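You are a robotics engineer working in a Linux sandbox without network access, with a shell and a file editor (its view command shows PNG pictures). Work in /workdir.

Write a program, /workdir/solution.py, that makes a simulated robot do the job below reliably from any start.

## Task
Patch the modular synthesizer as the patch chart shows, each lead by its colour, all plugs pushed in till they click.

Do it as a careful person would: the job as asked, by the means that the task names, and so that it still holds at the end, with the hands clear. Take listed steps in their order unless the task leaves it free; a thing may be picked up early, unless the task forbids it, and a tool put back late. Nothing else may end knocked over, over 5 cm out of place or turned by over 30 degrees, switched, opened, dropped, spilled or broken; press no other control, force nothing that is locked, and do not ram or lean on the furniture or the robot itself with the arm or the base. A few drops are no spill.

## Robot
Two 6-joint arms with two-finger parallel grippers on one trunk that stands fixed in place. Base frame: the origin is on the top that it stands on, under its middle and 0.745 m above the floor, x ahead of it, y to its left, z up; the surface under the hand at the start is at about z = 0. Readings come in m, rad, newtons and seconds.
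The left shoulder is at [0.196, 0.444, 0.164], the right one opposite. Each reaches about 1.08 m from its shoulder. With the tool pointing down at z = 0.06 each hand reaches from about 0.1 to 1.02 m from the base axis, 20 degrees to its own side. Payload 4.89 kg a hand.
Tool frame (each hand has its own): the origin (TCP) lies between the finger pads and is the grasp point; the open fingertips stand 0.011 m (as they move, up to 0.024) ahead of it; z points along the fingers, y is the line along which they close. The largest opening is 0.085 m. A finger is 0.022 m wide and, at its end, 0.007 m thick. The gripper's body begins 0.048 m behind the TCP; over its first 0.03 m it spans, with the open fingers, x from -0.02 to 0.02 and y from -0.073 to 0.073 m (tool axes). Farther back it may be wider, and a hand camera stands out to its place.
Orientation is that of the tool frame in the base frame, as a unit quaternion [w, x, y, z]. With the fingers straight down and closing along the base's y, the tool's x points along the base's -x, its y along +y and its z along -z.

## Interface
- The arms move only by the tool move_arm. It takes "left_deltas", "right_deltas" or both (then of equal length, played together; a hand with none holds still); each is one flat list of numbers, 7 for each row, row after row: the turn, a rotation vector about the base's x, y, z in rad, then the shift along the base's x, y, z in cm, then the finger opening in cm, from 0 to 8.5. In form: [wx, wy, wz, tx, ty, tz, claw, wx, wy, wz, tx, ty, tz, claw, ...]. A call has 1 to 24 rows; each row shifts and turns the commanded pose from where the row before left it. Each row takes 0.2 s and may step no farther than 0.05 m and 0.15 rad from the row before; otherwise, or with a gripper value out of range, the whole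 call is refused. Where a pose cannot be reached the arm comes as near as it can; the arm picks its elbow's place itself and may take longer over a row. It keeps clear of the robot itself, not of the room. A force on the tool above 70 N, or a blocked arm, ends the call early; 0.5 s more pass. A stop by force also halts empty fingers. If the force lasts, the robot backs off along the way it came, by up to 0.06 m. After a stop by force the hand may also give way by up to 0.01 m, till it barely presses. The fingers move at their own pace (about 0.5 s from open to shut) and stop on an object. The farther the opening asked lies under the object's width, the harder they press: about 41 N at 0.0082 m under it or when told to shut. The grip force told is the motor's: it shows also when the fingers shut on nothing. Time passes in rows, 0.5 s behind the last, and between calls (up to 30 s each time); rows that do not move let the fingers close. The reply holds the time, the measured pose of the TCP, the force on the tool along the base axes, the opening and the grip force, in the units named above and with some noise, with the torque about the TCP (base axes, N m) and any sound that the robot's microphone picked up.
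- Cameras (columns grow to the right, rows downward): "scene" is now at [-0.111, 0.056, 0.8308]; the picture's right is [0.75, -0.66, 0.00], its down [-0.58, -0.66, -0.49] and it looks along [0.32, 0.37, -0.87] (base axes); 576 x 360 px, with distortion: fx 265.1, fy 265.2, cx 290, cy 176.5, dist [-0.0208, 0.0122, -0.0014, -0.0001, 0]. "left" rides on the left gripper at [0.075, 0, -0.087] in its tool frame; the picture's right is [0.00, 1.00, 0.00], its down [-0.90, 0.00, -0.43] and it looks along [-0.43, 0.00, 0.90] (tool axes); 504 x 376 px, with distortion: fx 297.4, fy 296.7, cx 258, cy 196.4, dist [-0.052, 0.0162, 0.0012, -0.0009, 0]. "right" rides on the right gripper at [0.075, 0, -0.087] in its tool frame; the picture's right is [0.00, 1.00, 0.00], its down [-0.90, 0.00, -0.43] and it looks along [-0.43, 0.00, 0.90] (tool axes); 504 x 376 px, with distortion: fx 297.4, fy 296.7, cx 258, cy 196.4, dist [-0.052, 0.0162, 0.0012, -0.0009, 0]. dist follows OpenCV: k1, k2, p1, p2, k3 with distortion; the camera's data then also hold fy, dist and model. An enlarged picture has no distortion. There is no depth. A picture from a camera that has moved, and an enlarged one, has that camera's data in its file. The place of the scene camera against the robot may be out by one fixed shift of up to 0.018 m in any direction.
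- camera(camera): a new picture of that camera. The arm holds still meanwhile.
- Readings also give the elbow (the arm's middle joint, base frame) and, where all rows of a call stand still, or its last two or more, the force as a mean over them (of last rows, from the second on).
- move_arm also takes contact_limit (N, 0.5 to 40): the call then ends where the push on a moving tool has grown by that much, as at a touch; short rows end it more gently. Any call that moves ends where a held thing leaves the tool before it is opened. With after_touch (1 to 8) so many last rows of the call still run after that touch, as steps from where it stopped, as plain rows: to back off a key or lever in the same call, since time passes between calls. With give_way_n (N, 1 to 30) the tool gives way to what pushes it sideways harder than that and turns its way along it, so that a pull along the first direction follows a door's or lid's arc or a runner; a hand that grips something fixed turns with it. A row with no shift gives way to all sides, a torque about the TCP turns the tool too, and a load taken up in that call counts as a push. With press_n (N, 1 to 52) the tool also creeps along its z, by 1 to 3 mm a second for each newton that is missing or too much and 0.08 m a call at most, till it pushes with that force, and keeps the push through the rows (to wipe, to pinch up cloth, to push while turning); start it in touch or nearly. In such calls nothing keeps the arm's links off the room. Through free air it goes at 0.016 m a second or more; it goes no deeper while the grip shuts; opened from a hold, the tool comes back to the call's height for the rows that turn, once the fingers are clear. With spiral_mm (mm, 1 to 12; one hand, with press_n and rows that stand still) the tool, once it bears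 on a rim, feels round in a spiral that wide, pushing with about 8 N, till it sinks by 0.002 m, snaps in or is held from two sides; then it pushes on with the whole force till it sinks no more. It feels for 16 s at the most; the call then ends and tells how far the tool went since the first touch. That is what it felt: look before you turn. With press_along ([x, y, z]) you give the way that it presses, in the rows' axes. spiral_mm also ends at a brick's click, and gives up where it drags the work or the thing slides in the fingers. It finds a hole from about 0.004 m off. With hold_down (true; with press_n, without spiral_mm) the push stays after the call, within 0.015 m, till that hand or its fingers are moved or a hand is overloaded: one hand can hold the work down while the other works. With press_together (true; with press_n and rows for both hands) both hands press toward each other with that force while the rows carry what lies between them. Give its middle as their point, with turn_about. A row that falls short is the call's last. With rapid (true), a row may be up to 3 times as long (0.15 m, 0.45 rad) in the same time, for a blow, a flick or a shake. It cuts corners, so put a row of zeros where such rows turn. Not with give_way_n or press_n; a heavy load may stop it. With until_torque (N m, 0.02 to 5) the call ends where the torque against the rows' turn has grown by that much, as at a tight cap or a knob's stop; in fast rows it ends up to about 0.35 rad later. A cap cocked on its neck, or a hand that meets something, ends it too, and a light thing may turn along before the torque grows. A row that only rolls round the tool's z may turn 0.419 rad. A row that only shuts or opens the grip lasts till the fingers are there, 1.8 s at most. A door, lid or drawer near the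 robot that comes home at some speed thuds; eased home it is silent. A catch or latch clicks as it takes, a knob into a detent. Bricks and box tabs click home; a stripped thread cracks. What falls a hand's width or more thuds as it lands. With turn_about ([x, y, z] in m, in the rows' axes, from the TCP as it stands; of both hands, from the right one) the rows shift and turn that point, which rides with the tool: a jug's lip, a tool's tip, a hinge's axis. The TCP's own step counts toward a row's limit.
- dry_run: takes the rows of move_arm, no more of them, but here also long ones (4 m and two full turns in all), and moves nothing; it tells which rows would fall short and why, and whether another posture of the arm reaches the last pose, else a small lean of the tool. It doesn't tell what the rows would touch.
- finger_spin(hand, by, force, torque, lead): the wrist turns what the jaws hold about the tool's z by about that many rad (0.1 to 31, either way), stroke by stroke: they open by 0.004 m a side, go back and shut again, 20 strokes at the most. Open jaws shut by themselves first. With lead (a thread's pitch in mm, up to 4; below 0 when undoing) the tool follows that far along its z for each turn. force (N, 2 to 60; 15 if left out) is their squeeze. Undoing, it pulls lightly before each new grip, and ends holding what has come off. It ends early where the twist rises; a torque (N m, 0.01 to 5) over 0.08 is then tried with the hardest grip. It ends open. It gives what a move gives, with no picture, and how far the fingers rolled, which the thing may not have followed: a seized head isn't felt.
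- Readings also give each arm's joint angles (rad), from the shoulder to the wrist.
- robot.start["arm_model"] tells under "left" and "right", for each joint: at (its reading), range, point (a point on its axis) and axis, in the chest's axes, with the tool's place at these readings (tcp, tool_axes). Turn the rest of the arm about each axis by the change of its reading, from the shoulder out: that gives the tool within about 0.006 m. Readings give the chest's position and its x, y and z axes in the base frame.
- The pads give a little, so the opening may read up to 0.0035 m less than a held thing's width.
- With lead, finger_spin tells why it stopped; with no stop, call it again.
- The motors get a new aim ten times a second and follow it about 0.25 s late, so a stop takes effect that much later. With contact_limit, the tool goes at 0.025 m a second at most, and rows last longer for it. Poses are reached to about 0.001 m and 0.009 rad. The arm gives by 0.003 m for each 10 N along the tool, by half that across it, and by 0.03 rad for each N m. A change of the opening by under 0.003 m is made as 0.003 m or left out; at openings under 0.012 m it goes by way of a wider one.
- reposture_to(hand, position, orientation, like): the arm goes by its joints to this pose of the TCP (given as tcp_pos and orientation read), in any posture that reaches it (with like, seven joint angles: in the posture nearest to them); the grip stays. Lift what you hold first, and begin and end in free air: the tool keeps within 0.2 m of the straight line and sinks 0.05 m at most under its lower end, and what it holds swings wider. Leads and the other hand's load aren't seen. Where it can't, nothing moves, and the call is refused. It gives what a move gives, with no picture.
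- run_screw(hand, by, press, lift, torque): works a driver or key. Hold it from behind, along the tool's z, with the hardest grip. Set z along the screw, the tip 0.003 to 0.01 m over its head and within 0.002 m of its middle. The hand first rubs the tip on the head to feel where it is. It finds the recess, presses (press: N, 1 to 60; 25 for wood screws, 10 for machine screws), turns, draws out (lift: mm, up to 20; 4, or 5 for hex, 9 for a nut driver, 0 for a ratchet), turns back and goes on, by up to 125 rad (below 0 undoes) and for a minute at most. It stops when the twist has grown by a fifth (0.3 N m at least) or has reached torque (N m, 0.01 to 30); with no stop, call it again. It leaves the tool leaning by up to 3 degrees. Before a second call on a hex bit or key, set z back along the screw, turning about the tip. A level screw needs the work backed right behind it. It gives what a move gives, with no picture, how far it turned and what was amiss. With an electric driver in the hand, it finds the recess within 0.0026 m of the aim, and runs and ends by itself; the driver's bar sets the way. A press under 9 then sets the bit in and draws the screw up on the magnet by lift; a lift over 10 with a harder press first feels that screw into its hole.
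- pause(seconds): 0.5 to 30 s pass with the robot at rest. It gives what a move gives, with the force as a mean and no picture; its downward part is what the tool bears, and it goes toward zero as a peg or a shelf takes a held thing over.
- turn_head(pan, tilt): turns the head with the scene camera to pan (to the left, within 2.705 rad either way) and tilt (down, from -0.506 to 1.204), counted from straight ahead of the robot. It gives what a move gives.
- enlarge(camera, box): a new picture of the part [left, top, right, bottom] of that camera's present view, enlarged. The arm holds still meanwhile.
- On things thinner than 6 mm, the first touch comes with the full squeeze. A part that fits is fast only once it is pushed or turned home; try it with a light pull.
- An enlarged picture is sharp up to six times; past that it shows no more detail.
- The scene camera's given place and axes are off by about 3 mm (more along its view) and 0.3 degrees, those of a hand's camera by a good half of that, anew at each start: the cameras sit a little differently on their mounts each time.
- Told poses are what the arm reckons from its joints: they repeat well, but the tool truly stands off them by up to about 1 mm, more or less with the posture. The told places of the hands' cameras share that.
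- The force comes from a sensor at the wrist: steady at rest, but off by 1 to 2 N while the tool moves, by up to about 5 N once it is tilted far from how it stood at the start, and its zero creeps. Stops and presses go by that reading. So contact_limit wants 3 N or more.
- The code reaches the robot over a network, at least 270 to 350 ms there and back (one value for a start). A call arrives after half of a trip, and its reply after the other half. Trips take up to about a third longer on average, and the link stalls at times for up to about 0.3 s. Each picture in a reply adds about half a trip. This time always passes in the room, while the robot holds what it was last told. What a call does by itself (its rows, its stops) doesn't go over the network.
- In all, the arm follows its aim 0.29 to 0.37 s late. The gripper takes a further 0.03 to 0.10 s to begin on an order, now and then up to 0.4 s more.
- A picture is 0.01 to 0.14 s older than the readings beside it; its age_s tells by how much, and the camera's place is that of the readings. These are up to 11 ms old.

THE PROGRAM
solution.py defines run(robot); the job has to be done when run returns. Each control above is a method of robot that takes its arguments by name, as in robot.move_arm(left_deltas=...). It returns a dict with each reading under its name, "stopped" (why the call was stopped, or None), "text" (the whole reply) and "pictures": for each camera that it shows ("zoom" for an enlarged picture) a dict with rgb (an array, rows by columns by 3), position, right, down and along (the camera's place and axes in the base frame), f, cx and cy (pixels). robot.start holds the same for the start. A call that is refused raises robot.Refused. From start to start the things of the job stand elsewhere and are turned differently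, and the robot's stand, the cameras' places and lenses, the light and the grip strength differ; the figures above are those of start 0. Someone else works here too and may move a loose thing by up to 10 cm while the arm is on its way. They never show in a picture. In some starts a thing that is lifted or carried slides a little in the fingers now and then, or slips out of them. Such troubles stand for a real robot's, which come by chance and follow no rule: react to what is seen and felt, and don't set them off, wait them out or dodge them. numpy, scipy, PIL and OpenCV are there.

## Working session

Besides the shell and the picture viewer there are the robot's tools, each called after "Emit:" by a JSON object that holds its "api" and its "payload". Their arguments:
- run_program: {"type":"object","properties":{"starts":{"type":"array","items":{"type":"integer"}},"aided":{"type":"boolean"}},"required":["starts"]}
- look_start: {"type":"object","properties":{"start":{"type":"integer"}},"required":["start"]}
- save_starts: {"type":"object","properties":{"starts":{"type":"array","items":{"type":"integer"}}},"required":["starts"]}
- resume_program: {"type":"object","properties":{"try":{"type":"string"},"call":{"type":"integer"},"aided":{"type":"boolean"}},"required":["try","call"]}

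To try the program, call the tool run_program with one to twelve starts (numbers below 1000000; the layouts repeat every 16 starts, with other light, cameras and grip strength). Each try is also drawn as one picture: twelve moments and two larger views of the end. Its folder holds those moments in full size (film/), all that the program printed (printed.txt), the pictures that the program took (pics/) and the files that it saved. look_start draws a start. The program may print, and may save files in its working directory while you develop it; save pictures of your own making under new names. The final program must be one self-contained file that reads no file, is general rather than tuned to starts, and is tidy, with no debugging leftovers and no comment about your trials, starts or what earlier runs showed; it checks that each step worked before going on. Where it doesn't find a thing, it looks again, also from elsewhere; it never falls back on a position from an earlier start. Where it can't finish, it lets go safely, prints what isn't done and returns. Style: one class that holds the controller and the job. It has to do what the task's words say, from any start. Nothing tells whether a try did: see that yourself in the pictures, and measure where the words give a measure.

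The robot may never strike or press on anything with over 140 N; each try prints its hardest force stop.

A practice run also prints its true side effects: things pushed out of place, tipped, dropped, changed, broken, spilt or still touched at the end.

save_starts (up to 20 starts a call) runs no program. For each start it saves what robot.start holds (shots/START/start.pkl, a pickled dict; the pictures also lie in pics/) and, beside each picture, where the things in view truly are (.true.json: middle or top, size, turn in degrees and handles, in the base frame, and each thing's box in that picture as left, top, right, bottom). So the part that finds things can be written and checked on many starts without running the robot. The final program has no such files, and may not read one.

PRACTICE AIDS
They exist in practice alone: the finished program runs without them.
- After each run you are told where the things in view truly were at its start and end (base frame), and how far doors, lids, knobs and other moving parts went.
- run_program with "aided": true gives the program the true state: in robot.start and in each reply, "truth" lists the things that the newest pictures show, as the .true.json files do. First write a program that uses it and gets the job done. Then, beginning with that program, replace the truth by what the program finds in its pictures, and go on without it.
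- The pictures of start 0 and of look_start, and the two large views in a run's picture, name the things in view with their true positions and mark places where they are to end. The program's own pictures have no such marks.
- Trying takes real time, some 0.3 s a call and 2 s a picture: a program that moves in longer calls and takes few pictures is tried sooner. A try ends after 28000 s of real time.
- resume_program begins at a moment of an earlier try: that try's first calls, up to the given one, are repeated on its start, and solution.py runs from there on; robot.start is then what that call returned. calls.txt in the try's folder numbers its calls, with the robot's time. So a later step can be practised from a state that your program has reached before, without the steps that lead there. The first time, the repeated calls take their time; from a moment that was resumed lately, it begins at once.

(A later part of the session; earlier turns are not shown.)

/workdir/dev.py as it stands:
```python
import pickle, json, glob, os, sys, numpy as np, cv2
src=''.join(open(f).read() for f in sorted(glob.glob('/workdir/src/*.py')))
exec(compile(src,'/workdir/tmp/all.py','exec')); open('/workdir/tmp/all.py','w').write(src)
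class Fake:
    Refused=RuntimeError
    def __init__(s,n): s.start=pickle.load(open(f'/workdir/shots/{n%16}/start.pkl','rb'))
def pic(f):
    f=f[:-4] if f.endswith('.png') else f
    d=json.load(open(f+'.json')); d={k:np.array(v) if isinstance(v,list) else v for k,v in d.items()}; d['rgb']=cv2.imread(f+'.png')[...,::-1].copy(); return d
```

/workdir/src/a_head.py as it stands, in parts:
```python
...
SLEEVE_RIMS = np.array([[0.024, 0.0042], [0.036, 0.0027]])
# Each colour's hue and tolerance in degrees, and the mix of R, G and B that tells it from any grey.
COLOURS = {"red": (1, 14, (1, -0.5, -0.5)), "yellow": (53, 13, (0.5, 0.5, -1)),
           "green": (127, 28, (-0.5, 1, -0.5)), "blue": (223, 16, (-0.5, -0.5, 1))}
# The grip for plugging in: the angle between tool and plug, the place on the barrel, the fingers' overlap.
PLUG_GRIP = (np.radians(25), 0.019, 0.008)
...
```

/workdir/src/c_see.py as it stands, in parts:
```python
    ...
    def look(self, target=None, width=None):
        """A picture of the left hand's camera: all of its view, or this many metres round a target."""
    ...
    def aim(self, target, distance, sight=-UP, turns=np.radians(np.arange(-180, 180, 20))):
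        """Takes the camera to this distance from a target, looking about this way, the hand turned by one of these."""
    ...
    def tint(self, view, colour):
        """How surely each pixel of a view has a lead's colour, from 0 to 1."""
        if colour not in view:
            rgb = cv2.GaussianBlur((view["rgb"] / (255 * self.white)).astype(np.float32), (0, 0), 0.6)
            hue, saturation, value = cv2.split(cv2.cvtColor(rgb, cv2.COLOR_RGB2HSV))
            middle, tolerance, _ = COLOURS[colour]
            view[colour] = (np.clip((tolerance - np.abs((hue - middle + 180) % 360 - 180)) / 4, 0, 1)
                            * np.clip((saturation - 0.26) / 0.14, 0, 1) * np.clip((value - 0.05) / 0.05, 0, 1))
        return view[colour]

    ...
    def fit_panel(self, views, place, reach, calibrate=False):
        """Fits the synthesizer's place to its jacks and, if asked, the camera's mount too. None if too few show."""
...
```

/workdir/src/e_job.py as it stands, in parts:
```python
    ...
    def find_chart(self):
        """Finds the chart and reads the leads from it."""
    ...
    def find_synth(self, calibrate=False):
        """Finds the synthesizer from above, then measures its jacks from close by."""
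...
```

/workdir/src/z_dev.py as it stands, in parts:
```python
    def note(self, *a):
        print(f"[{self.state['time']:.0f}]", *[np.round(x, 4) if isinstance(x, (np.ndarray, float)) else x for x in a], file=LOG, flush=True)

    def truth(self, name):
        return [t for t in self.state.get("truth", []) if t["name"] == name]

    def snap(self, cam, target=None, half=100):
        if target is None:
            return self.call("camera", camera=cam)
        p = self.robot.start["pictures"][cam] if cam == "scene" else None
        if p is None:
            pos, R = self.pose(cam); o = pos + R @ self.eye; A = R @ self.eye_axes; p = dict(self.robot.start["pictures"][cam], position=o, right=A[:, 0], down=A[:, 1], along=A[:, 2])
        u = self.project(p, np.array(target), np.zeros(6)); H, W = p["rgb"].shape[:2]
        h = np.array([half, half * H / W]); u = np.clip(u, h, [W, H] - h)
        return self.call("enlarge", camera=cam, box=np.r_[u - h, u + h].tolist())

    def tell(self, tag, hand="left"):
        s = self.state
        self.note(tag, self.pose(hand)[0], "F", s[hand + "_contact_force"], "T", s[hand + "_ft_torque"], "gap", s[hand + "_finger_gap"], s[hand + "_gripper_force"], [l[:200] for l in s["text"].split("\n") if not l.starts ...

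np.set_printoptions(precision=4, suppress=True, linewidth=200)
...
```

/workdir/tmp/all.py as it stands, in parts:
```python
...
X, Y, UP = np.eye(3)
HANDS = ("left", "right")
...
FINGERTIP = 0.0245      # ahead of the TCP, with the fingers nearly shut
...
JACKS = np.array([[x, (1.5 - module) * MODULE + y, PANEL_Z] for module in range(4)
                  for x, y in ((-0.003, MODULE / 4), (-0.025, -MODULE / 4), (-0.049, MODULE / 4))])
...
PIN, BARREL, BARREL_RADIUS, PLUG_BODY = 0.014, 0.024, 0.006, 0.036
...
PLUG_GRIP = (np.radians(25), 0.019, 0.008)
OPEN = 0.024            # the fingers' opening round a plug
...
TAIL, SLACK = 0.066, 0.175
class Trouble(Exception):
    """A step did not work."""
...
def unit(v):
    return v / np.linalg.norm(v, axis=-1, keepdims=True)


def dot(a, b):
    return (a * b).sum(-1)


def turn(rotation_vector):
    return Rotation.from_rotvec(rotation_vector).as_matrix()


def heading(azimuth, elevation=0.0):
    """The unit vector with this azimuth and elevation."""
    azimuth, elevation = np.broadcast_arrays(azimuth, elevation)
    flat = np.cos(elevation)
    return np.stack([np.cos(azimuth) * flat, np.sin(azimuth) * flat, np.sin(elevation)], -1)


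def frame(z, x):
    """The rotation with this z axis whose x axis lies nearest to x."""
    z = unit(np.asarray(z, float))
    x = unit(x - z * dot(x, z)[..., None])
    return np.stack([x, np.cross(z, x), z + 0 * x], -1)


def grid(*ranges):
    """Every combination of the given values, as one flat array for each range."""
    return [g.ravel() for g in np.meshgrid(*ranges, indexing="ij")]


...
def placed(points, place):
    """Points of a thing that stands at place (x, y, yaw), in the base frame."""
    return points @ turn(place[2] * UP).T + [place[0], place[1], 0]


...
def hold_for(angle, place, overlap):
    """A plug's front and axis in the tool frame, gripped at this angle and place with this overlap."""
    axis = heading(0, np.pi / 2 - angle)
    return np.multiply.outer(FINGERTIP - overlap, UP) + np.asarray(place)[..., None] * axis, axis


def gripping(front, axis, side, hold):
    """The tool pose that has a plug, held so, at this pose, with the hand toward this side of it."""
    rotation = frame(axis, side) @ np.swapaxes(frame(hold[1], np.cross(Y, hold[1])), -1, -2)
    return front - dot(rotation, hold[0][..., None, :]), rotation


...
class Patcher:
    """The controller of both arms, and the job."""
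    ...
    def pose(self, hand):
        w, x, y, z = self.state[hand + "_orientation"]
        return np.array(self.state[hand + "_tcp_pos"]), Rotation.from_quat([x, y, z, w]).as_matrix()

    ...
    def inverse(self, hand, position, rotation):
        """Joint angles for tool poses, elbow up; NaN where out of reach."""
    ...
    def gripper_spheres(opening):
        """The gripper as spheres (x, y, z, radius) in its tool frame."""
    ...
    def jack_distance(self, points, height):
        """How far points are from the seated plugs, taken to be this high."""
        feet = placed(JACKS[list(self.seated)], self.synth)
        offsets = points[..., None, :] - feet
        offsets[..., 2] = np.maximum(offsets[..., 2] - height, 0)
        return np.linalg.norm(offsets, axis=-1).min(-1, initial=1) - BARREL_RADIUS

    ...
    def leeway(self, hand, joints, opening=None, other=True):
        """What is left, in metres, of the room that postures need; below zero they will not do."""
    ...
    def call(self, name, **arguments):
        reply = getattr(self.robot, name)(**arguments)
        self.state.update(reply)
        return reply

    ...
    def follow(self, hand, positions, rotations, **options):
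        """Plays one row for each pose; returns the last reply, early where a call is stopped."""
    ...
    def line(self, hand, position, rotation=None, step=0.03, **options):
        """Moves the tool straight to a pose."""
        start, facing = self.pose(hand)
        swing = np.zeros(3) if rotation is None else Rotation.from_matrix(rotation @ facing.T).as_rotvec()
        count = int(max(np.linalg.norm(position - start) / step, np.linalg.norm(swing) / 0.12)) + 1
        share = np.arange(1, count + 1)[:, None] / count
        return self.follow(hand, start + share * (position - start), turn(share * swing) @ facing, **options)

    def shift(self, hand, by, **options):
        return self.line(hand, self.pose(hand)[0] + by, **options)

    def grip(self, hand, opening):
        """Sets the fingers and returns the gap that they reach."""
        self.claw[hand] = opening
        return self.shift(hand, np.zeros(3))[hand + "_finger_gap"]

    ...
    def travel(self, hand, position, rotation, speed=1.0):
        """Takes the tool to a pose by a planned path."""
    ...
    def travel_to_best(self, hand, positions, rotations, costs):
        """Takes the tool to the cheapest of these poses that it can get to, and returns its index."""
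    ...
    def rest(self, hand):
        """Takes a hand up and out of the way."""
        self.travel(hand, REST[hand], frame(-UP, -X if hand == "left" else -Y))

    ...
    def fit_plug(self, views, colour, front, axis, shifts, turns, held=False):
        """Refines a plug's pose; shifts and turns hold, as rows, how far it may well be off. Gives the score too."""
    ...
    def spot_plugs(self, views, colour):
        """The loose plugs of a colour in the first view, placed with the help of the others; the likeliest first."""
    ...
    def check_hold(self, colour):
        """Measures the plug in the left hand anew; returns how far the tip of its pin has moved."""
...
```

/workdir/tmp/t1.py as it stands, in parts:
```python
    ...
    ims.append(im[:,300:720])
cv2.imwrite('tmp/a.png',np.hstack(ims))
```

```bash
cd /workdir && python3 - <<'E'
def sub(f,a,b):
    s=open(f).read(); assert s.count(a)==1,(f,a,s.count(a)); open(f,'w').write(s.replace(a,b))
sub('src/c_see.py','''            view[colour] = (np.clip((tolerance - np.abs((hue - middle + 180) % 360 - 180)) / 4, 0, 1)
                            * np.clip((saturation - 0.26) / 0.14, 0, 1) * np.clip((value - 0.05) / 0.05, 0, 1))
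''','''            saturation *= (np.clip((tolerance - np.abs((hue - middle + 180) % 360 - 180)) / 4, 0, 1)
                           * np.clip((value - 0.05) / 0.05, 0, 1))
            peak = np.minimum(cv2.dilate(saturation, np.ones((7, 7))), 0.8)
            view[colour] = np.clip((saturation - np.maximum(0.58 * peak, 0.22)) / 0.12, 0, 1)
''')
sub('src/c_see.py','middle, tolerance, _ =','middle, tolerance =')
sub('src/a_head.py','''# Each colour's hue and tolerance in degrees, and the mix of R, G and B that tells it from any grey.
COLOURS = {"red": (1, 14, (1, -0.5, -0.5)), "yellow": (53, 13, (0.5, 0.5, -1)),
           "green": (127, 28, (-0.5, 1, -0.5)), "blue": (223, 16, (-0.5, -0.5, 1))}
''','''COLOURS = {"red": (1, 14), "yellow": (53, 14), "green": (128, 28), "blue": (222, 18)}     # hue and tolerance, in degrees
''')
E
python3 tmp/t2.py; python3 - <<'E'
from dev import *
c=Patcher(Fake(8)); c.synth,c.chart,c.eye_error,c.white,log=pickle.load(open('runs/013_start8/log.pkl','rb'))
v=log[1][0]; t=c.tint(v,'yellow'); im=np.hstack([v['rgb'][60:260,180:420,::-1],np.repeat((t*255).astype(np.uint8)[60:260,180:420,None],3,2)])
cv2.imwrite('tmp/a.png',cv2.resize(im,None,fx=2.5,fy=2.5,interpolation=0)); print(c.white,v['rgb'][148,283:288])
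E
```

```text
168 [[0.6801 0.7594 0.9114 0.991  0.9994]
 [0.0002 0.0005 0.0019 0.0043 0.0053]
 [1.     1.     1.     1.     1.    ]]
27 [('start0', 0, 'yellow', np.float64(0.75), [-0.01, 0.88, 0.01]), ('start1', 0, 'yellow', np.float64(0.69), [0.0, 0.86, 0.01]), ('start1', 0, 'yellow', np.float64(0.54), [0.4, 0.6, 0.01]), ('start10', 0, 'yellow', np.float64(0.69), [-0.04, 0.93, 0.01]), ('start10', 1, 'yellow', np.float64(0.52), [0.34, 0.67, 0.01]), ('start10', 3, 'red', np.float64(0.52), [0.67, 0.01, 0.01]), ('start11', 0, 'yellow', np.float64(0.74), [-0.02, 0.88, 0.01]), ('start2', 0, 'yellow', np.float64(0.67), [0.01, 0.88, 0.01]), ('start2', 0, 'yellow', np.float64(0.54), [0.38, 0.6, 0.01]), ('start2', 1, 'yellow', np.float64(0.51), [0.1, 0.88, 0.01]), ('start2', 1, 'yellow', np.float64(0.51), [0.33, 0.61, 0.01]), ('start3', 0, 'yellow', np.float64(0.68), [-0.03, 0.86, 0.01]), ('start3', 1, 'yellow', np.float64(0.68), [0.08, 0.88, 0.01]), ('start4', 0, 'yellow', np.float64(0.71), [0.01, 0.83, 0.01]), ('start4', 0, 'yellow', np.float64(0.58), [0.35, 0.55, 0.01]), ('start7', 0, 'yellow', np.float64(0.53), [-0.03, 0.85, 0.01]), ('start7', 1, 'yellow', np.float64(0.66), [0.08, 0.85, 0.01]), ('start7', 1, 'yellow', np.float64(0.56), [0.31, 0.61, 0.01]), ('start8', 0, 'yellow', np.float64(0.73), [0.02, 0.88, 0.01]), ('start8', 0, 'yellow', np.float64(0.54), [0.44, 0.63, 0.01]), ('start8', 1, 'red', np.float64(0.6), [0.23, 0.63, 0.01]), ('start8', 1, 'yellow', np.float64(0.56), [0.46, 0.74, 0.01]), ('start8', 1, 'yellow', np.float64(0.56), [0.41, 0.72, 0.01]), ('start9', 0, 'yellow', np.float64(0.68), [0.02, 0.86, 0.01]), ('start5', 0, 'yellow', np.float64(0.75), [-0.01, 0.86, 0.01])]
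3 [('start8', 0, 'yellow', [0.392, 0.749, 0.006], [175.0, 214.0]), ('start8', 1, 'yellow', [0.392, 0.749, 0.006], [285.0, 148.0]), ('start8', 1, 'yellow', [0.44, 0.769, 0.006], [262.0, 178.0])]
red [-1.0569  0.5179  0.6078] [1.8113 0.6845 0.9545]
yellow [47.3826  0.5158  0.7766] [56.7651  0.7589  1.0167]
green [126.0128   0.3969   0.3455] [131.0011   0.5535   0.654 ]
blue [220.8195   0.5806   0.3569] [223.496    0.6971   0.7938]
[1.0476 1.0134 0.9366] [[255 255 144]
 [255 255 161]
 [255 255 166]
 [255 255 158]
 [255 254 142]]
```

View /workdir/tmp/a.png

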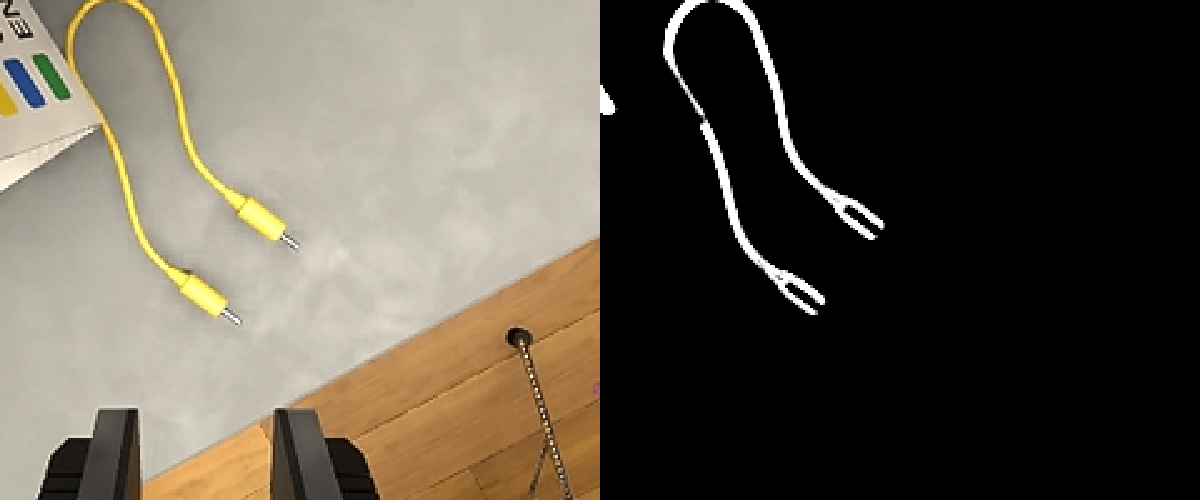

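```bash
cd /workdir && python3 - <<'E'
def sub(f,a,b):
    s=open(f).read(); assert s.count(a)==1,(f,a,s.count(a)); open(f,'w').write(s.replace(a,b))
sub('src/c_see.py','''            rgb = cv2.GaussianBlur((view["rgb"] / (255 * self.white)).astype(np.float32), (0, 0), 0.6)
''','''            rgb = np.minimum(view["rgb"] / self.white * self.white.max() / 255, 1)
            rgb = cv2.GaussianBlur(rgb.astype(np.float32), (0, 0), 0.6)
''')
sub('src/c_see.py','''            view[colour] = np.clip((saturation - np.maximum(0.58 * peak, 0.22)) / 0.12, 0, 1)
''','''            glare = np.sort(rgb, 2)[..., 1] > 0.95
            view[colour] = np.clip((saturation - np.where(glare, 0.14, np.maximum(0.58 * peak, 0.22))) / 0.12, 0, 1)
''')
E
python3 tmp/t2.py | cut -c1-600
cat >> src/e_job.py <<'E'
    def measure_plug(self, colour, front, axis):
        """Looks at a spotted plug from two sides; returns its front and axis, or None if it is no plug."""
        middle, views = front - BARREL / 2 * axis, []
        across = 0.3 * unit(np.cross(UP, axis))
        across *= np.sign(dot(across, middle - self.pose("left")[0]) + 1e-9)
        for sight in (across - UP, -across - UP):
            self.aim(middle, 0.23, sight)
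            views.append(self.look(middle, 0.15))
        for _, front, axis in self.spot_plugs(views, colour):
            turns = 0.12 * frame(axis, UP).T * [[1], [1], [0.01]]
            score, front, axis = self.fit_plug(views, colour, front, axis, 0.003 * np.eye(3), turns)
            self.note("measured", score, front, axis, self.true_plug(colour, front, axis))
            if score > 0.7:
                return front, axis
        return None

    def loose_plugs(self, colour, places):
        """Yields the loose plugs of a colour that are found at these places, as front and axis."""
        for place in places:
            try:
                self.aim(place, 0.4)
            except NoWay:
                continue
            spotted = [plug for plug in self.spot_plugs([self.look()], colour) if plug[0] > 0.6]
            spotted.sort(key=lambda plug: np.linalg.norm(plug[1] - place) - plug[0])
            self.note("spotted", [(round(s, 2), f.round(3).tolist()) for s, f, _ in spotted])
            for _, front, axis in spotted[:3]:
                try:
                    plug = self.measure_plug(colour, front, axis)
                except NoWay:
                    continue
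                if plug:
                    yield plug

    # ------------------------------------------------------------------ handling plugs

    def holds(self, hand, width):
        return abs(self.state[hand + "_finger_gap"] - width) < 0.0017

    def pick(self, colour, front, axis):
        """Takes a loose plug by its barrel, as squarely and as nearly from above as there is room for."""
        angle, roll, overlap = grid(np.radians([90, 82, 74, 66, 58, 50, 98]),
                                    np.radians([0, 5, -5, 10, -10, 20, -20, 45, -45, 90, -90, 135, -135, 180]),
                                    (0.008, 0.006, 0.0046, 0.0035, 0.0025, 0.0015, 0.0005, -0.001))
        bite = overlap + 0.006 * np.abs(np.cos(angle))
        hold = hold_for(angle, 0.013, overlap)
        sides = turn(roll[:, None] * axis) @ frame(axis, UP)[:, 0]
        positions, rotations = gripping(front, axis, sides, hold)
        above = positions - 0.05 * rotations[..., 2]
        costs = np.abs(angle - np.pi / 2) + np.arccos(-rotations[:, 2, 2].clip(-1, 1)) + 300 * np.maximum(0.006 - bite, 0)
        costs[(self.leeway("left", self.inverse("left", positions, rotations), OPEN) < 0) | (bite < 0.0018)
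              | (self.leeway("left", self.inverse("left", above, rotations), OPEN) < 0)] = np.inf
        k = self.travel_to_best("left", above, rotations, costs)
        hold = hold[0][k], hold[1][k]
        view = self.look(front - BARREL / 2 * axis, 0.1)
        score, seen, pointing = self.fit_plug([view], colour, front, axis, np.diag([0.002, 0.002, 0.0002]),
                                              np.diag([0.01, 0.01, 0.05]))
        self.note("pick", np.degrees([angle[k], roll[k]]), overlap[k], score, (seen - front) * 1000)
        if score < 0.6:
            raise Trouble(f"the {colour} plug is no longer where it was")
        position, rotation = gripping(np.r_[seen[:2], front[2]], pointing, sides[k], hold)
        self.line("left", position - 0.01 * rotation[:, 2], rotation, step=0.02, contact_limit=8)
        self.line("left", position, rotation, step=0.003, contact_limit=8)
        short = dot(position - self.pose("left")[0], rotation[:, 2])
        self.grip("left", 0)
        self.tell("gripped")
        if short > 0.003 or not self.holds("left", 2 * BARREL_RADIUS):
            raise Trouble(f"the fingers missed the {colour} plug")
        self.hold = hold
        self.shift("left", -0.03 * rotation[:, 2], step=0.015)

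    def vise_poses(self, near):
        """Poses of a plug at which the right hand can hold it while the left one swings round: the best first."""
        x, y, z, azimuth, elevation = grid(np.arange(0.24, 0.45, 0.04), np.arange(0.02, 0.63, 0.04), (0.2, 0.23, 0.26, 0.3),
                                           np.radians([-135, -120, -105, -90, -75]), (0, 0.15, 0.35))
        fronts, axes = np.column_stack([x, y, z]), heading(azimuth, elevation)
        costs = np.linalg.norm(fronts - near, axis=1) + 0.03 * np.abs(azimuth + np.pi / 2) + 0.05 * np.abs(elevation - 0.15)
        if self.tether is not None:
            costs[np.linalg.norm(fronts - TAIL * axes - self.tether, axis=1) > SLACK] = np.inf
        found = []
        for batch in np.array_split(np.argsort(costs)[:np.isfinite(costs).sum()], 30):
            poses = [("left", gripping(fronts[batch], axes[batch], UP, hold)) for hold in
                     (self.hold, hold_for(np.radians(60), 0.016, 0.006), hold_for(*PLUG_GRIP))]
            poses += [("right", self.vise_pose(fronts[batch], axes[batch], back)) for back in (0, 0.07)]
            room = np.min([self.leeway(hand, self.inverse(hand, *pose), OPEN, other=False) for hand, pose in poses], 0)
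            found += batch[room > 0.015].tolist()
            if len(found) > 20:
                break
        return fronts[found], axes[found]

    @staticmethod
    def vise_pose(front, axis, back=0.0):
        """The right hand's pose that has a plug's pin between its fingertips, or this far before them."""
        return front + (FINGERTIP + 0.004 + back) * axis, frame(-axis, np.cross(UP, axis))

    def swing(self, front, axis, side, start, end):
        """Swings the open left hand round a plug from one grip to another, each as angle, place and overlap."""
        grips = np.linspace(start, end, int(abs(end[0] - start[0]) / 0.1) + 2)[1:]
        if self.follow("left", *gripping(front, axis, side, hold_for(*grips.T)))["stopped"]:
            raise Trouble("the left hand met something")

    def regrip(self, colour, near):
        """Changes the left hand's grip to the one for plugging in, while the right hand holds the pin."""
        fronts, axes = self.vise_poses(near)
        k = self.travel_to_best("left", *gripping(fronts, axes, UP, self.hold), np.arange(len(fronts)))
        self.note("vise", fronts[k], axes[k])
        self.travel("right", *self.vise_pose(fronts[k], axes[k], 0.07))
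        self.check_hold(colour)
        position, rotation = self.pose("left")
        front, axis = position + rotation @ self.hold[0], rotation @ self.hold[1]
        self.line("right", *self.vise_pose(front, axis, 0.02), step=0.02)
        if self.line("right", *self.vise_pose(front, axis), step=0.005, contact_limit=6)["stopped"]:
            raise Trouble("the right hand met something")
        self.grip("right", 0)
        self.tell("vise", "right")
        if not self.holds("right", 0.0035):
            raise Trouble(f"the right hand missed the {colour} plug's pin")
        place = self.hold[0][0] / self.hold[1][0]
        first = np.array([np.arctan2(self.hold[1][0], self.hold[1][2]), place, FINGERTIP - (self.hold[0] - place * self.hold[1])[2]])
        self.hold = None
        self.grip("left", OPEN)
        views, halfway = [], (np.radians(62), 0.016, 0.005)
        for start, end in ((first, halfway), (halfway, PLUG_GRIP)):
            self.swing(front, axis, UP, start, end)
            views.append(self.look(front - 0.014 * axis, 0.08))
        turns = frame(axis, UP).T * [[0.1], [0.02], [0.001]]
        score, seen, pointing = self.fit_plug(views, colour, front, axis, 0.002 * np.eye(3), turns)
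        self.note("in vise", score, (seen - front) @ frame(axis, UP) * 1000, np.degrees(np.cross(axis, pointing) @ frame(axis, UP)), self.true_plug(colour, seen, pointing))
        if score < 0.6 or not self.holds("right", 0.0035):
            raise Trouble(f"the {colour} plug is not in the right hand as it should be")
        self.line("left", *gripping(seen, pointing, UP, hold_for(*PLUG_GRIP)))
        self.grip("left", 0)
        self.tell("regripped")
        if not self.holds("left", 2 * BARREL_RADIUS):
            raise Trouble(f"the fingers missed the {colour} plug")
        position, rotation = self.pose("left")
        self.hold = (seen - position) @ rotation * [1, 0, 1], unit(pointing @ rotation * [1, 0, 1])
        self.grip("right", OPEN)
        self.shift("right", 0.07 * axis)
        self.check_hold(colour)
        self.rest("right")

    def insert(self, colour, jack, partner):
        """Stands the held plug in a jack, pushes it home till it clicks, and lets go."""
        foot = placed(JACKS[jack], self.synth)
        sides = heading(np.radians(np.arange(-180, 180, 6)))
        positions, rotations = gripping(foot, -UP, sides, self.hold)
        room = np.min([self.leeway("left", self.inverse("left", positions + by, rotations), OPEN)
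                       for by in (0, 0.06 * UP, -0.08 * rotations[..., 2])], 0)
        hand = positions[:, None] + self.gripper_spheres(OPEN)[:, :3] @ np.swapaxes(rotations, 1, 2)
        crowding = np.maximum(0.02 - self.jack_distance(hand, TAIL + 0.02), 0).mean(1)
        outward = unit((foot - self.shoulder["left"]) * [1, 1, 0])
        away = unit(JACKS[jack] - JACKS[partner]) @ turn(self.synth[2] * UP).T
        costs = 300 * crowding - sides @ (outward + (0.5 if self.tether is not None else -0.3) * away)
        costs[room < 0.002] = np.inf
        side = sides[self.travel_to_best("left", positions + 0.06 * UP, rotations, costs)]
        self.note("side", np.degrees(np.arctan2(side[1], side[0])), "outward", np.degrees(np.arctan2(outward[1], outward[0])))
        place = self.fit_panel([self.look(foot, 0.2)], self.synth, 0.004)
        if place is None:
            raise Trouble("the synthesizer is no longer where it was")
        foot = placed(JACKS[jack], place)
        self.line("left", *gripping(foot + (PIN + 0.006) * UP, -UP, side, self.hold), step=0.015)
        self.check_hold(colour)
        self.line("left", *gripping(foot + (PIN + 0.004) * UP, -UP, side, self.hold))
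        self.note("hover", foot, self.true_plug(colour, foot + (PIN + 0.004) * UP, -UP))

        def height():
            position, rotation = self.pose("left")
            return (position + rotation @ self.hold[0] - foot)[2]

        self.shift("left", -0.012 * UP, step=0.001, contact_limit=7)
        self.tell(f"entered {height():.4f}")
        for force in (20, 35, 50):
            spiral = {"spiral_mm": 4} if height() > PIN - 0.003 else {}
            position, rotation = self.pose("left")
            reply = self.follow("left", [position] * 8, [rotation] * 8, press_n=force, press_along=[0, 0, -1], **spiral)
            self.tell(f"pressed {force} {spiral} {height():.4f}")
            if "snap" in reply["text"]:
                break
        else:
            raise Trouble(f"the {colour} plug did not click")
        self.seated[jack], self.hold = colour, None
        self.grip("left", OPEN)
        self.shift("left", -0.08 * self.pose("left")[1][:, 2], step=0.015)
        self.tell("left it")
        self.shift("left", 0.08 * UP)

    def plug_in(self, colour, jack, partner):
        """Fetches a loose plug of a lead and puts it in a jack; partner is the lead's other jack."""
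        tied = partner in self.seated
        self.tether = placed(JACKS[partner], self.synth) + TAIL * UP if tied else None
        end = np.sign(JACKS[[jack, partner], 1].sum())
        spots = [(x, y * end, 0) for x, y in ((0, 0.27), (-0.12, 0.29), (0.12, 0.29), (0, 0.08), (0, -0.08))]
        for front, axis in self.loose_plugs(colour, placed(np.array(spots), self.synth)):
            try:
                self.pick(colour, front, axis)
                break
            except NoWay:
                continue
        else:
            raise Trouble(f"no {colour} plug is found within reach")
        near = self.tether + 0.1 * UP if tied else placed(np.array([0.02, 0.27 * end, 0.25]), self.synth)
        self.regrip(colour, near)
        self.insert(colour, jack, partner)
        self.call("camera", camera="left")

    def work(self):
        for hand in HANDS:
            self.claw[hand] = OPEN
            self.shift(hand, max(0.36 - self.pose(hand)[0][2], 0) * UP)
        self.rest("right")
        self.find_chart()
        self.find_synth(calibrate=True)
        for colour, jacks in self.leads:
            outer, inner = sorted(jacks, key=lambda jack: -abs(JACKS[jack, 1]))
            for jack, partner in ((outer, inner), (inner, outer)):
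                self.note("=====", colour, jack, self.synth.tolist(), self.chart.tolist(), self.eye_error.tolist())
                self.plug_in(colour, jack, partner)
        self.rest("left")

E
python3 - <<'E'
s=open('/workdir/src/z_dev.py').read()
s=s.replace('''    def snap(''','''    def true_plug(self, colour, front, axis):
        T = self.truth(colour + " jack plug")
        if not T: return None
        e = [np.array(t["centre"]) - (front - 0.011 * axis) for t in T]; k = np.argmin(np.linalg.norm(e, axis=1))
        return "true-est", (e[k] * 1000).round(1).tolist(), "tilt", T[k]["tilt"], round(float(np.degrees(np.arccos(-axis[2]))))

    def snap(''')
s=s.replace('''[l[:200] for l in s["text"].split("\\n") if not l.startswith(("left", "right", "chest", "head", "time"))]''','''[l[:170] for l in s["text"].split("\\n") if not l.startswith(("left", "right", "chest", "head", "time"))]''')
open('/workdir/src/z_dev.py','w').write(s)
E
cat > exp5.py <<'E'
def run(robot):
    c=Patcher(robot)
    try: c.work()
    except Trouble as t: c.note('TROUBLE',t); print(t,c.seated); c.look(); c.snap('right')
E
./mk.sh exp5.py; python3 - <<'E'
from dev import *
import time
for s in (0,4,10,8):
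    c=Patcher(Fake(s)); c.synth,c.chart,c.eye_error,c.white,log=pickle.load(open(f'runs/013_start{s}/log.pkl','rb'))
    c.hold=hold_for(np.pi/2,0.013,0.0046)
    for j,end in ((0,1),(10,-1)):
        for tied in (0,1):
            c.tether=placed(JACKS[j],c.synth)+TAIL*UP if tied else None
            near = c.tether + 0.1 * UP if tied else placed(np.array([0.02, 0.27 * end, 0.25]), c.synth)
            t=time.time(); f,a=c.vise_poses(near); print(s,j,tied,near.round(2),len(f),f[:1],np.degrees(np.arctan2(a[:1,1],a[:1,0])),a[:1,2],round(time.time()-t,1))
E
```

```text
172 [[0.6801 0.7594 0.913  0.991  0.9994]
 [0.0002 0.0005 0.0019 0.0043 0.0053]
 [1.     1.     1.     1.     1.    ]]
25 [('start0', 0, 'yellow', np.float64(0.75), [-0.01, 0.88, 0.01]), ('start1', 0, 'yellow', np.float64(0.69), [0.0, 0.86, 0.01]), ('start1', 0, 'yellow', np.float64(0.54), [0.4, 0.6, 0.01]), ('start10', 0, 'yellow', np.float64(0.69), [-0.04, 0.93, 0.01]), ('start10', 1, 'yellow', np.float64(0.52), [0.34, 0.67, 0.01]), ('start10', 3, 'red', np.float64(0.52), [0.67, 0.01, 0.01]), ('start11', 0, 'yellow', np.float64(0.74), [-0.02, 0.88, 0.01]), ('start2', 0, 'yellow', np.float64(0.67), [0.01, 0.88, 0.01]), ('start2', 0, 'yellow', np.float64(0.54), [0.38, 0.6, 0.01]), ('start2', 1, 'yellow', np.fl
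0 []
red [-1.0569  0.5179  0.6078] [1.8113 0.6845 0.9545]
yellow [47.3826  0.2914  0.7766] [66.725   0.7589  1.0167]
green [126.0128   0.3969   0.3455] [131.0011   0.5535   0.654 ]
blue [220.8195   0.5806   0.3569] [223.496    0.6971   0.7938]
0 0 0 [0.33 0.68 0.25] 38 [[0.32 0.62 0.26]] [-90.] [0.1494] 0.1
0 0 1 [0.29 0.55 0.22] 34 [[0.28 0.54 0.23]] [-90.] [0.1494] 0.0
0 10 0 [0.24 0.14 0.25] 39 [[0.24 0.14 0.26]] [-105.] [0.1494] 0.1
0 10 1 [0.22 0.29 0.22] 22 [[0.28 0.3  0.23]] [-120.] [0.1494] 0.2
4 0 0 [0.33 0.64 0.25] 39 [[0.32 0.62 0.26]] [-90.] [0.1494] 0.1
4 0 1 [0.3  0.51 0.22] 21 [[0.32 0.5  0.23]] [-90.] [0.1494] 0.0
4 10 0 [0.3  0.1  0.25] 52 [[0.28 0.1  0.26]] [-105.] [0.1494] 0.1
4 10 1 [0.26 0.24 0.22] 25 [[0.28 0.26 0.23]] [-120.] [0.1494] 0.1
10 0 0 [0.28 0.76 0.25] 29 [[0.28 0.62 0.26]] [-90.] [0.1494] 0.1
10 0 1 [0.26 0.62 0.22] 25 [[0.28 0.62 0.23]] [-90.] [0.1494] 0.1
10 10 0 [0.28 0.22 0.25] 35 [[0.28 0.22 0.26]] [-105.] [0.1494] 0.1
10 10 1 [0.24 0.35 0.22] 25 [[0.28 0.34 0.23]] [-120.] [0.1494] 0.2
8 0 0 [0.34 0.7  0.25] 32 [[0.32 0.62 0.26]] [-90.] [0.1494] 0.1
8 0 1 [0.31 0.56 0.22] 35 [[0.32 0.58 0.23]] [-90.] [0.1494] 0.0
8 10 0 [0.33 0.16 0.25] 63 [[0.32 0.18 0.26]] [-90.] [0.1494] 0.1
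8 10 1 [0.29 0.3  0.22] 21 [[0.28 0.3  0.23]] [-120.] [0.1494] 0.1
```

Emit:
{"api": "run_program", "payload": {"starts": [1,4,6], "aided": true}}

```text
start 1: the program ran to its end; ended at 159 s after 94 calls; force stops 1, the hardest at 70 N; side effects: modlead red a is still touched; picture: runs/014_start1/film.png
truly, at the start (base frame, m): red synthesizer lead middle [0.137, 0.67, 0.003]; yellow synthesizer lead middle [0.366, 0.644, 0.003]; yellow jack plug middle [0.315, 0.719, 0.006], turned -150.0 degrees; yellow jack plug middle [0.36, 0.745, 0.006], turned -154.0 degrees; blue synthesizer lead middle [0.244, 0.241, 0.002]; blue jack plug middle [0.246, 0.179, 0.006], turned 5.0 degrees; blue jack plug middle [0.298, 0.182, 0.006], turned -176.0 degrees; green synthesizer lead middle [0.395, 0.196, 0.003]; green jack plug middle [0.367, 0.103, 0.006], turned -4.0 degrees; green jack plug middle [0.419, 0.102, 0.006], turned 180.0 degrees; patch chart middle [0.503, 0.457, 0.133], turned -86.0 degrees; modular synthesizer middle [0.288, 0.407, 0.034], turned -91.0 degrees; longest diffuser block middle [0.315, -0.125, 0.048], turned -90.0 degrees; long diffuser block middle [0.24, -0.125, 0.037], turned -90.0 degrees; medium diffuser block middle [0.39, -0.2, 0.026], turned -90.0 degrees; medium diffuser block middle [0.315, -0.2, 0.026], turned -90.0 degrees
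truly, at the end (base frame, m): red synthesizer lead middle [0.253, 0.591, 0.156]; red jack plug middle [0.28, 0.55, 0.228], turned -168.0 degrees; red jack plug middle [0.287, 0.54, 0.066], turned -177.0 degrees; yellow synthesizer lead middle [0.366, 0.644, 0.003]; yellow jack plug middle [0.315, 0.719, 0.006], turned -150.0 degrees; blue synthesizer lead middle [0.244, 0.24, 0.002]; blue jack plug middle [0.246, 0.179, 0.006], turned 4.0 degrees; blue jack plug middle [0.297, 0.182, 0.006], turned -177.0 degrees; green synthesizer lead middle [0.395, 0.196, 0.003]; green jack plug middle [0.367, 0.103, 0.006], turned -4.0 degrees; green jack plug middle [0.419, 0.102, 0.006], turned 180.0 degrees; modular synthesizer middle [0.289, 0.407, 0.034], turned -91.0 degrees; patch chart middle [0.503, 0.457, 0.133], turned -86.0 degrees; long diffuser block middle [0.39, -0.275, 0.037], turned -90.0 degrees; longest diffuser block middle [0.315, -0.125, 0.048], turned -90.0 degrees; medium diffuser block middle [0.39, -0.2, 0.026], turned -90.0 degrees
a pose is out of the right arm's reach {0: 'red'}

start 4: the program ran to its end; ended at 319 s after 201 calls; force stops 0; side effects: modlead yellow b is still touched; picture: runs/014_start4/film.png
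truly, at the start (base frame, m): red synthesizer lead middle [0.22, 0.56, 0.003]; red jack plug middle [0.238, 0.655, 0.006], turned 155.0 degrees; red jack plug middle [0.285, 0.633, 0.006], turned -25.0 degrees; yellow synthesizer lead middle [0.36, 0.607, 0.003]; yellow jack plug middle [0.341, 0.702, 0.006], turned 176.0 degrees; yellow jack plug middle [0.393, 0.698, 0.006], turned 176.0 degrees; blue synthesizer lead middle [0.215, 0.173, 0.003]; blue jack plug middle [0.228, 0.077, 0.006], turned -156.0 degrees; blue jack plug middle [0.275, 0.098, 0.006], turned -156.0 degrees; green synthesizer lead middle [0.398, 0.101, 0.003]; green jack plug middle [0.407, 0.005, 0.006], turned 20.0 degrees; green jack plug middle [0.456, 0.023, 0.006], turned -158.0 degrees; longest diffuser block middle [0.315, -0.175, 0.048], turned -90.0 degrees; long diffuser block middle [0.24, -0.175, 0.037], turned -90.0 degrees
truly, at the end (base frame, m): red synthesizer lead middle [0.257, 0.453, 0.087]; red jack plug middle [0.298, 0.43, 0.066], turned 108.0 degrees; red jack plug middle [0.303, 0.506, 0.066], turned 169.0 degrees; yellow synthesizer lead middle [0.286, 0.535, 0.15]; yellow jack plug middle [0.279, 0.469, 0.066], turned 133.0 degrees; yellow jack plug middle [0.28, 0.472, 0.228], turned -16.0 degrees; blue jack plug middle [0.228, 0.077, 0.006], turned -156.0 degrees; green jack plug middle [0.407, 0.005, 0.006], turned 20.0 degrees; modular synthesizer middle [0.298, 0.373, 0.034], turned -94.0 degrees; patch chart middle [0.54, 0.483, 0.133], turned -92.0 degrees
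the right hand missed the yellow plug's pin {0: 'red', 3: 'red', 1: 'yellow'}

start 6: the program ran to its end; ended at 71 s after 49 calls; force stops 0; side effects: modlead red b is still touched; picture: runs/014_start6/film.png
truly, at the start (base frame, m): red synthesizer lead middle [0.091, 0.71, 0.003]; red jack plug middle [0.112, 0.804, 0.006], turned 153.0 degrees; yellow synthesizer lead middle [0.346, 0.701, 0.003]; yellow jack plug middle [0.315, 0.793, 0.006], turned -177.0 degrees; yellow jack plug middle [0.367, 0.796, 0.006], turned -176.0 degrees; blue synthesizer lead middle [0.1, 0.186, 0.003]; green synthesizer lead middle [0.343, 0.194, 0.003]; modular synthesizer middle [0.265, 0.47, 0.034], turned -75.0 degrees; patch chart middle [0.512, 0.398, 0.133], turned -88.0 degrees; longest diffuser block middle [0.315, -0.075, 0.048], turned -90.0 degrees; medium diffuser block middle [0.39, -0.15, 0.026], turned -90.0 degrees; long diffuser block middle [0.24, -0.075, 0.037], turned -90.0 degrees; medium diffuser block middle [0.315, -0.15, 0.026], turned -90.0 degrees; long diffuser block middle [0.39, -0.225, 0.037], turned -90.0 degrees; long diffuser block middle [0.24, -0.15, 0.037], turned -90.0 degrees; medium diffuser block middle [0.315, -0.225, 0.026], turned -90.0 degrees
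truly, at the end (base frame, m): red synthesizer lead middle [0.178, 0.715, 0.151]; red jack plug middle [0.148, 0.798, 0.019], turned -46.0 degrees; red jack plug middle [0.237, 0.631, 0.258], turned -77.0 degrees; yellow synthesizer lead middle [0.346, 0.701, 0.003]; yellow jack plug middle [0.315, 0.793, 0.006], turned -177.0 degrees; yellow jack plug middle [0.367, 0.796, 0.006], turned -176.0 degrees; blue synthesizer lead middle [0.1, 0.186, 0.003]; green synthesizer lead middle [0.343, 0.194, 0.003]; modular synthesizer middle [0.265, 0.47, 0.034], turned -75.0 degrees; patch chart middle [0.512, 0.398, 0.133], turned -88.0 degrees
the right hand missed the red plug's pin {}
```

```bash
cd /workdir; for d in runs/014_*; do echo $d; cut -c1-230 $d/log.txt | head -45; done
```

```text
runs/014_start1
[10] dots [[0.0, 0.9900000095367432, 1.0], [0.0, 1.0, 1.0], [0.0, 0.9399999976158142, 0.9800000190734863], [0.0, 1.0, 1.0]]
[10] chart 0.9364 [0.4998 0.4554 0.0676] [('red', [0, 3]), ('yellow', [1, 6]), ('blue', [4, 9]), ('green', [7, 10])]
[14] synth 0.9246 [ 0.2868  0.4062 -0.0184]
[29] panel [287.6262 407.7467 -14.9112   0.4846   0.4003   1.9836  -0.6161   0.8967  -3.6338] 25 25 0.0805
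[29] ===== red 0 [0.28762618035769866, 0.40774672820185137, -0.014911151644266716] [0.4998243874780674, 0.45536195299515714, 0.06762634015954636] [0.0004846295601529088, 0.00040030057711423924, 0.001983601556183433, -0.00061611094
[33] spotted [(np.float64(0.94), [0.196, 0.759, 0.006]), (np.float64(0.99), [0.147, 0.777, 0.006])]
[39] measured 1.0 [0.1968 0.7602 0.0067] [ 0.3215  0.9469 -0.0105] ('true-est', [-0.2, -0.8, -0.9], 'tilt', 90, 89)
[47] pick [90.  0.] 0.0046 1.0 [-0.2066  0.7756 -0.0308]
[54] gripped [0.1925 0.7491 0.0273] F [-0.4, 0.3, 0.7] T [-0.04, -0.06, 0.01] gap 0.012 31.6 []
[61] vise [0.32 0.62 0.26] [ 0.     -0.9888  0.1494]
[66] held 1.0 [-0.2908 -0.0376  0.8132] [-0.     2.045 -0.137]
[72] vise [0.32   0.5937 0.2636] F [-1.8, 1.3, -0.5] T [-0.06, 0.01, -0.3] gap 0.0036 27.2 []
[78] in vise 0.9999 [ 0.9678  0.2333 -0.1872] [ 0.1128  0.4937 -0.    ] ('true-est', [0.5, 0.0, -1.0], 'tilt', 101, 101)
[82] regripped [0.3193 0.6562 0.2596] F [0.6, -2.4, 0.1] T [0.08, 0.04, -0.1] gap 0.012 32.1 []
[84] held 0.679 [ 1.6026  0.0023 -5.2981] [  0.1043 -13.6869  -0.0482]
[95] side 12.0 outward 28.1142
[95] panel [287.9693 407.9251 -14.2831] 6 6 0.0694
[98] held 0.9375 [ 0.0872  0.0537 -0.059 ] [-0.3868  2.5013  0.0802]
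[99] hover [0.2869 0.5413 0.055 ] ('true-est', [-5.9, -1.3, -5.0], 'tilt', 12, 0)
[101] entered 0.0162 [0.2843 0.5406 0.1014] F [0.3, -0.8, 0.5] T [-0.03, -0.11, 0.0] gap 0.012 32.1 ["stopped in row 6 (left hand): the force on the tool changed by as much as was asked; the commanded pose now lies on the row's li
[109] pressed 20 {'spiral_mm': 4} 0.0144 [0.2853 0.5403 0.0996] F [0.0, 0.5, 0.9] T [-0.11, 0.06, 0.0] gap 0.0117 31.6 ['the left tool went since the first touch: [0.0013, -0.0003, -0.0019]', 'stopped in row 8 (left hand): it sank
[117] pressed 35 {'spiral_mm': 4} 0.0126 [0.2883 0.539  0.0978] F [0.7, 2.1, 0.5] T [-0.26, 0.07, 0.02] gap 0.0117 31.6 ['the left tool went since the first touch: [0.0029, -0.0016, -0.0015]', 'stopped in row 8 (left hand): it san
[124] pressed 50 {'spiral_mm': 4} -0.0029 [0.291  0.5399 0.0824] F [3.0, -2.2, -0.4] T [-0.26, -0.13, 0.04] gap 0.0117 32.2 ['the left tool went since the first touch: [0.0028, 0.0011, -0.0154]', 'heard: snap', 'stops so far: 1, t
[128] left it [0.3116 0.5431 0.1588] F [0.0, 0.9, 0.0] T [-0.14, 0.02, 0.02] gap 0.0244 0.0 ['stops so far: 1, the hardest at 70 N']
[130] ===== red 3 [0.28762618035769866, 0.40774672820185137, -0.014911151644266716] [0.4998243874780674, 0.45536195299515714, 0.06762634015954636] [0.0004846295601529088, 0.00040030057711423924, 0.001983601556183433, -0.0006161109
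[134] spotted [(np.float64(0.86), [0.241, 0.695, 0.006])]
[140] measured 1.0 [0.2408 0.6973 0.006 ] [ 0.3741  0.8789 -0.2959] ('true-est', [-0.7, -0.6, -0.2], 'tilt', 72, 73)
[144] pick [74.  0.] 0.006 0.9999 [ 0.1966 -0.2951 -0.0164]
[151] gripped [0.2357 0.6862 0.0282] F [0.1, 0.9, 0.6] T [-0.14, 0.05, -0.01] gap 0.012 31.6 ['stops so far: 1, the hardest at 70 N']
[158] vise [0.28 0.54 0.23] [ 0.     -0.9888  0.1494]
[158] TROUBLE a pose is out of the right arm's reach
runs/014_start4
[10] dots [[0.0, 0.7099999785423279, 0.9200000166893005], [0.0, 0.8500000238418579, 0.9900000095367432], [0.0, 0.8399999737739563, 0.9300000071525574], [0.0, 0.9300000071525574, 0.9599999785423279]]
[10] chart 0.8997 [ 0.5368  0.4825 -0.0324] [('red', [0, 3]), ('yellow', [1, 6]), ('blue', [4, 9]), ('green', [7, 10])]
[14] synth 0.9295 [ 0.2964  0.3726 -0.0664]
[28] panel [296.6812 372.8198 -64.9575  -0.2714   0.8273  -0.1402  -0.6164  -0.4827   0.5008] 25 25 0.121
[28] ===== red 0 [0.29668120983973495, 0.3728197950598564, -0.0649574999490462] [0.5368398064190323, 0.4824838739640666, -0.03242634015954636] [-0.0002713730224079797, 0.0008272734270732957, -0.00014019040761117623, -0.00061643210
[32] spotted [(np.float64(0.86), [0.239, 0.663, 0.006]), (np.float64(0.8), [0.288, 0.639, 0.006])]
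[38] measured 1.0 [0.2894 0.6423 0.0062] [ 0.4247  0.9053 -0.0078] ('true-est', [0.3, 0.7, -0.3], 'tilt', 90, 90)
[46] pick [90. -5.] 0.0035 1.0 [ 0.1891  0.665  -0.0269]
[52] gripped [0.2835 0.6319 0.0273] F [-0.3, 0.4, 0.3] T [-0.01, -0.05, 0.02] gap 0.012 28.8 []
[59] vise [0.32 0.62 0.26] [ 0.     -0.9888  0.1494]
[64] held 1.0 [ 0.1928  0.3468 -0.0199] [ 0.     -0.0215 -0.0343]
[70] vise [0.3198 0.5912 0.264 ] F [1.1, 1.8, -0.4] T [0.07, -0.08, 0.1] gap 0.0037 24.3 []
[76] in vise 0.938 [ 0.7807  0.0575 -0.5605] [ 0.0495  0.892  -0.    ] ('true-est', [0.4, -0.4, -0.8], 'tilt', 99, 99)
[78] regripped [0.319  0.6554 0.2622] F [-0.5, 0.7, -2.3] T [-0.29, -0.05, 0.07] gap 0.012 27.9 []
[81] held 0.804 [ 0.4441  0.4712 -1.3656] [ 0.152  -3.0319 -0.0706]
[92] side 0.0 outward 19.5692
[92] panel [297.0064 372.498  -65.9412] 5 5 0.0425
[94] held 1.0 [-0.3682 -0.382  -0.0251] [-0.3627 -0.7726  0.1433]
[96] hover [0.3028 0.5058 0.055 ] ('true-est', [-2.8, 0.2, -1.0], 'tilt', 4, 0)
[100] entered 0.0085 [0.3084 0.5058 0.0967] F [0.7, 0.4, -0.1] T [-0.08, 0.09, 0.01] gap 0.012 28.7 ["stopped in row 12 (left hand): the force on the tool changed by as much as was asked; the commanded pose now lies on the row's l
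[102] pressed 20 {} 0.0060 [0.3089 0.5057 0.0942] F [1.1, -3.2, 18.0] T [-0.21, 0.2, 0.02] gap 0.0115 28.9 []
[104] pressed 35 {} 0.0007 [0.31   0.5058 0.0889] F [1.8, -6.9, 32.4] T [-0.2, 0.26, 0.05] gap 0.0115 29.0 ['heard: snap']
[109] left it [0.3371 0.5054 0.1521] F [-0.4, -0.2, -1.2] T [0.03, 0.02, -0.04] gap 0.0237 0.1 []
[110] ===== red 3 [0.29668120983973495, 0.3728197950598564, -0.0649574999490462] [0.5368398064190323, 0.4824838739640666, -0.03242634015954636] [-0.0002713730224079797, 0.0008272734270732957, -0.00014019040761117623, -0.0006164321
[114] spotted [(np.float64(0.85), [0.282, 0.676, 0.006])]
[120] measured 1.0 [0.2806 0.6711 0.0084] [ 0.3306  0.7588 -0.5612] ('true-est', [-0.0, 0.2, 0.4], 'tilt', 55, 56)
[124] pick [ 90. -10.] 0.006 1.0 [-0.1099 -0.7654  0.0012]
[130] gripped [0.2769 0.6718 0.0316] F [-0.9, 0.3, -1.2] T [-0.11, -0.1, 0.09] gap 0.0115 28.7 []
[138] vise [0.32 0.5  0.23] [ 0.     -0.9888  0.1494]
[143] held 1.0 [ 0.9147  0.2909 -0.2182] [ 0.      0.2277 -0.4673]
[148] vise [0.321  0.4708 0.2353] F [0.9, 1.9, -0.5] T [-0.01, -0.07, 0.14] gap 0.0037 24.3 []
[153] in vise 0.9646 [ 0.9027  0.0025 -0.1456] [-0.3088 -0.1682  0.    ] ('true-est', [0.1, 0.5, -0.9], 'tilt', 99, 99)
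[156] regripped [0.3198 0.5312 0.2388] F [-0.7, 0.3, -1.3] T [-0.15, -0.07, 0.11] gap 0.0115 28.8 []
[158] held 0.9839 [0.0633 0.5295 0.1579] [ 0.3036 -1.7296 -0.3183]
[169] side -24.0 outward 2.4457
[169] panel [297.2415 372.9909 -64.4172] 7 7 0.0398
[171] held 0.9908 [-0.5718 -0.6184  0.5151] [-0.202  -1.5586  0.1825]
[173] hover [0.2979 0.4302 0.055 ] ('true-est', [-0.9, 0.8, 0.0], 'tilt', 4, 0)
[176] entered 0.0085 [0.3073 0.4261 0.0943] F [0.9, 0.3, -0.5] T [-0.03, 0.19, 0.07] gap 0.0115 28.7 ["stopped in row 12 (left hand): the force on the tool changed by as much as was asked; the commanded pose now lies on the row's 
[178] pressed 20 {} 0.0047 [0.3079 0.4257 0.0904] F [-2.0, 0.3, 19.0] T [0.09, 0.55, 0.11] gap 0.0115 28.9 []
[181] pressed 35 {} -0.0004 [0.3087 0.4253 0.0852] F [-1.0, -0.9, 34.6] T [0.18, 0.68, 0.07] gap 0.0115 28.3 ['heard: snap']
[185] left it [0.3588 0.4029 0.1334] F [0.5, 0.5, -1.1] T [-0.03, 0.12, 0.04] gap 0.0237 0.0 []
[186] ===== yellow 1 [0.29668120983973495, 0.3728197950598564, -0.0649574999490462] [0.5368398064190323, 0.4824838739640666, -0.03242634015954636] [-0.0002713730224079797, 0.0008272734270732957, -0.00014019040761117623, -0.0006164
[191] spotted [(np.float64(1.0), [0.342, 0.712, 0.006]), (np.float64(1.0), [0.394, 0.708, 0.006])]
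[197] measured 1.0 [0.3421 0.7131 0.006 ] [ 0.0797  0.9968 -0.0072] ('true-est', [-0.3, -0.1, -0.1], 'tilt', 90, 90)
runs/014_start6
[10] dots [[0.0, 0.9399999976158142, 1.0], [0.0, 0.9700000286102295, 1.0], [0.0, 0.8899999856948853, 0.949999988079071], [0.0, 0.9800000190734863, 0.9900000095367432]]
[10] chart 0.9377 [0.5111 0.3968 0.048 ] [('red', [0, 3]), ('yellow', [1, 6]), ('blue', [4, 9]), ('green', [7, 10])]
[14] synth 0.9292 [0.2656 0.4692 0.2553]
[29] panel [263.3804 469.9044 257.8589   0.4586  -0.6493  -1.6859   0.9357   0.6064  -0.725 ] 26 26 0.0436
[29] ===== red 0 [0.26338035479426897, 0.4699044080666695, 0.2578588648196081] [0.511142826217603, 0.3967859251290535, 0.048] [0.0004585680845970776, -0.0006493305286429384, -0.0016858516110311416, 0.0009357360313214099, 0.0006064
[33] spotted [(np.float64(0.82), [0.16, 0.791, 0.006]), (np.float64(0.8), [0.113, 0.815, 0.006])]
[39] measured 1.0 [0.1624 0.7895 0.0059] [ 0.465   0.8853 -0.0064] ('true-est', [0.7, 0.2, 0.0], 'tilt', 90, 90)
[46] pick [90.  0.] 0.0046 1.0 [ 0.2131  0.384  -0.016 ]
[52] gripped [0.1567 0.7787 0.0261] F [0.4, 0.2, 0.9] T [-0.02, 0.04, 0.01] gap 0.0119 37.0 []
[59] vise [0.24 0.62 0.26] [ 0.2559 -0.9551  0.1494]
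[65] held 1.0 [0.6797 0.1353 0.0536] [-0.     -0.4728 -0.1462]
[70] vise [0.2543 0.5703 0.2675] F [0.3, 2.3, -0.7] T [0.12, -0.06, 0.05] gap 0.0 29.9 []
[70] TROUBLE the right hand missed the red plug's pin
```

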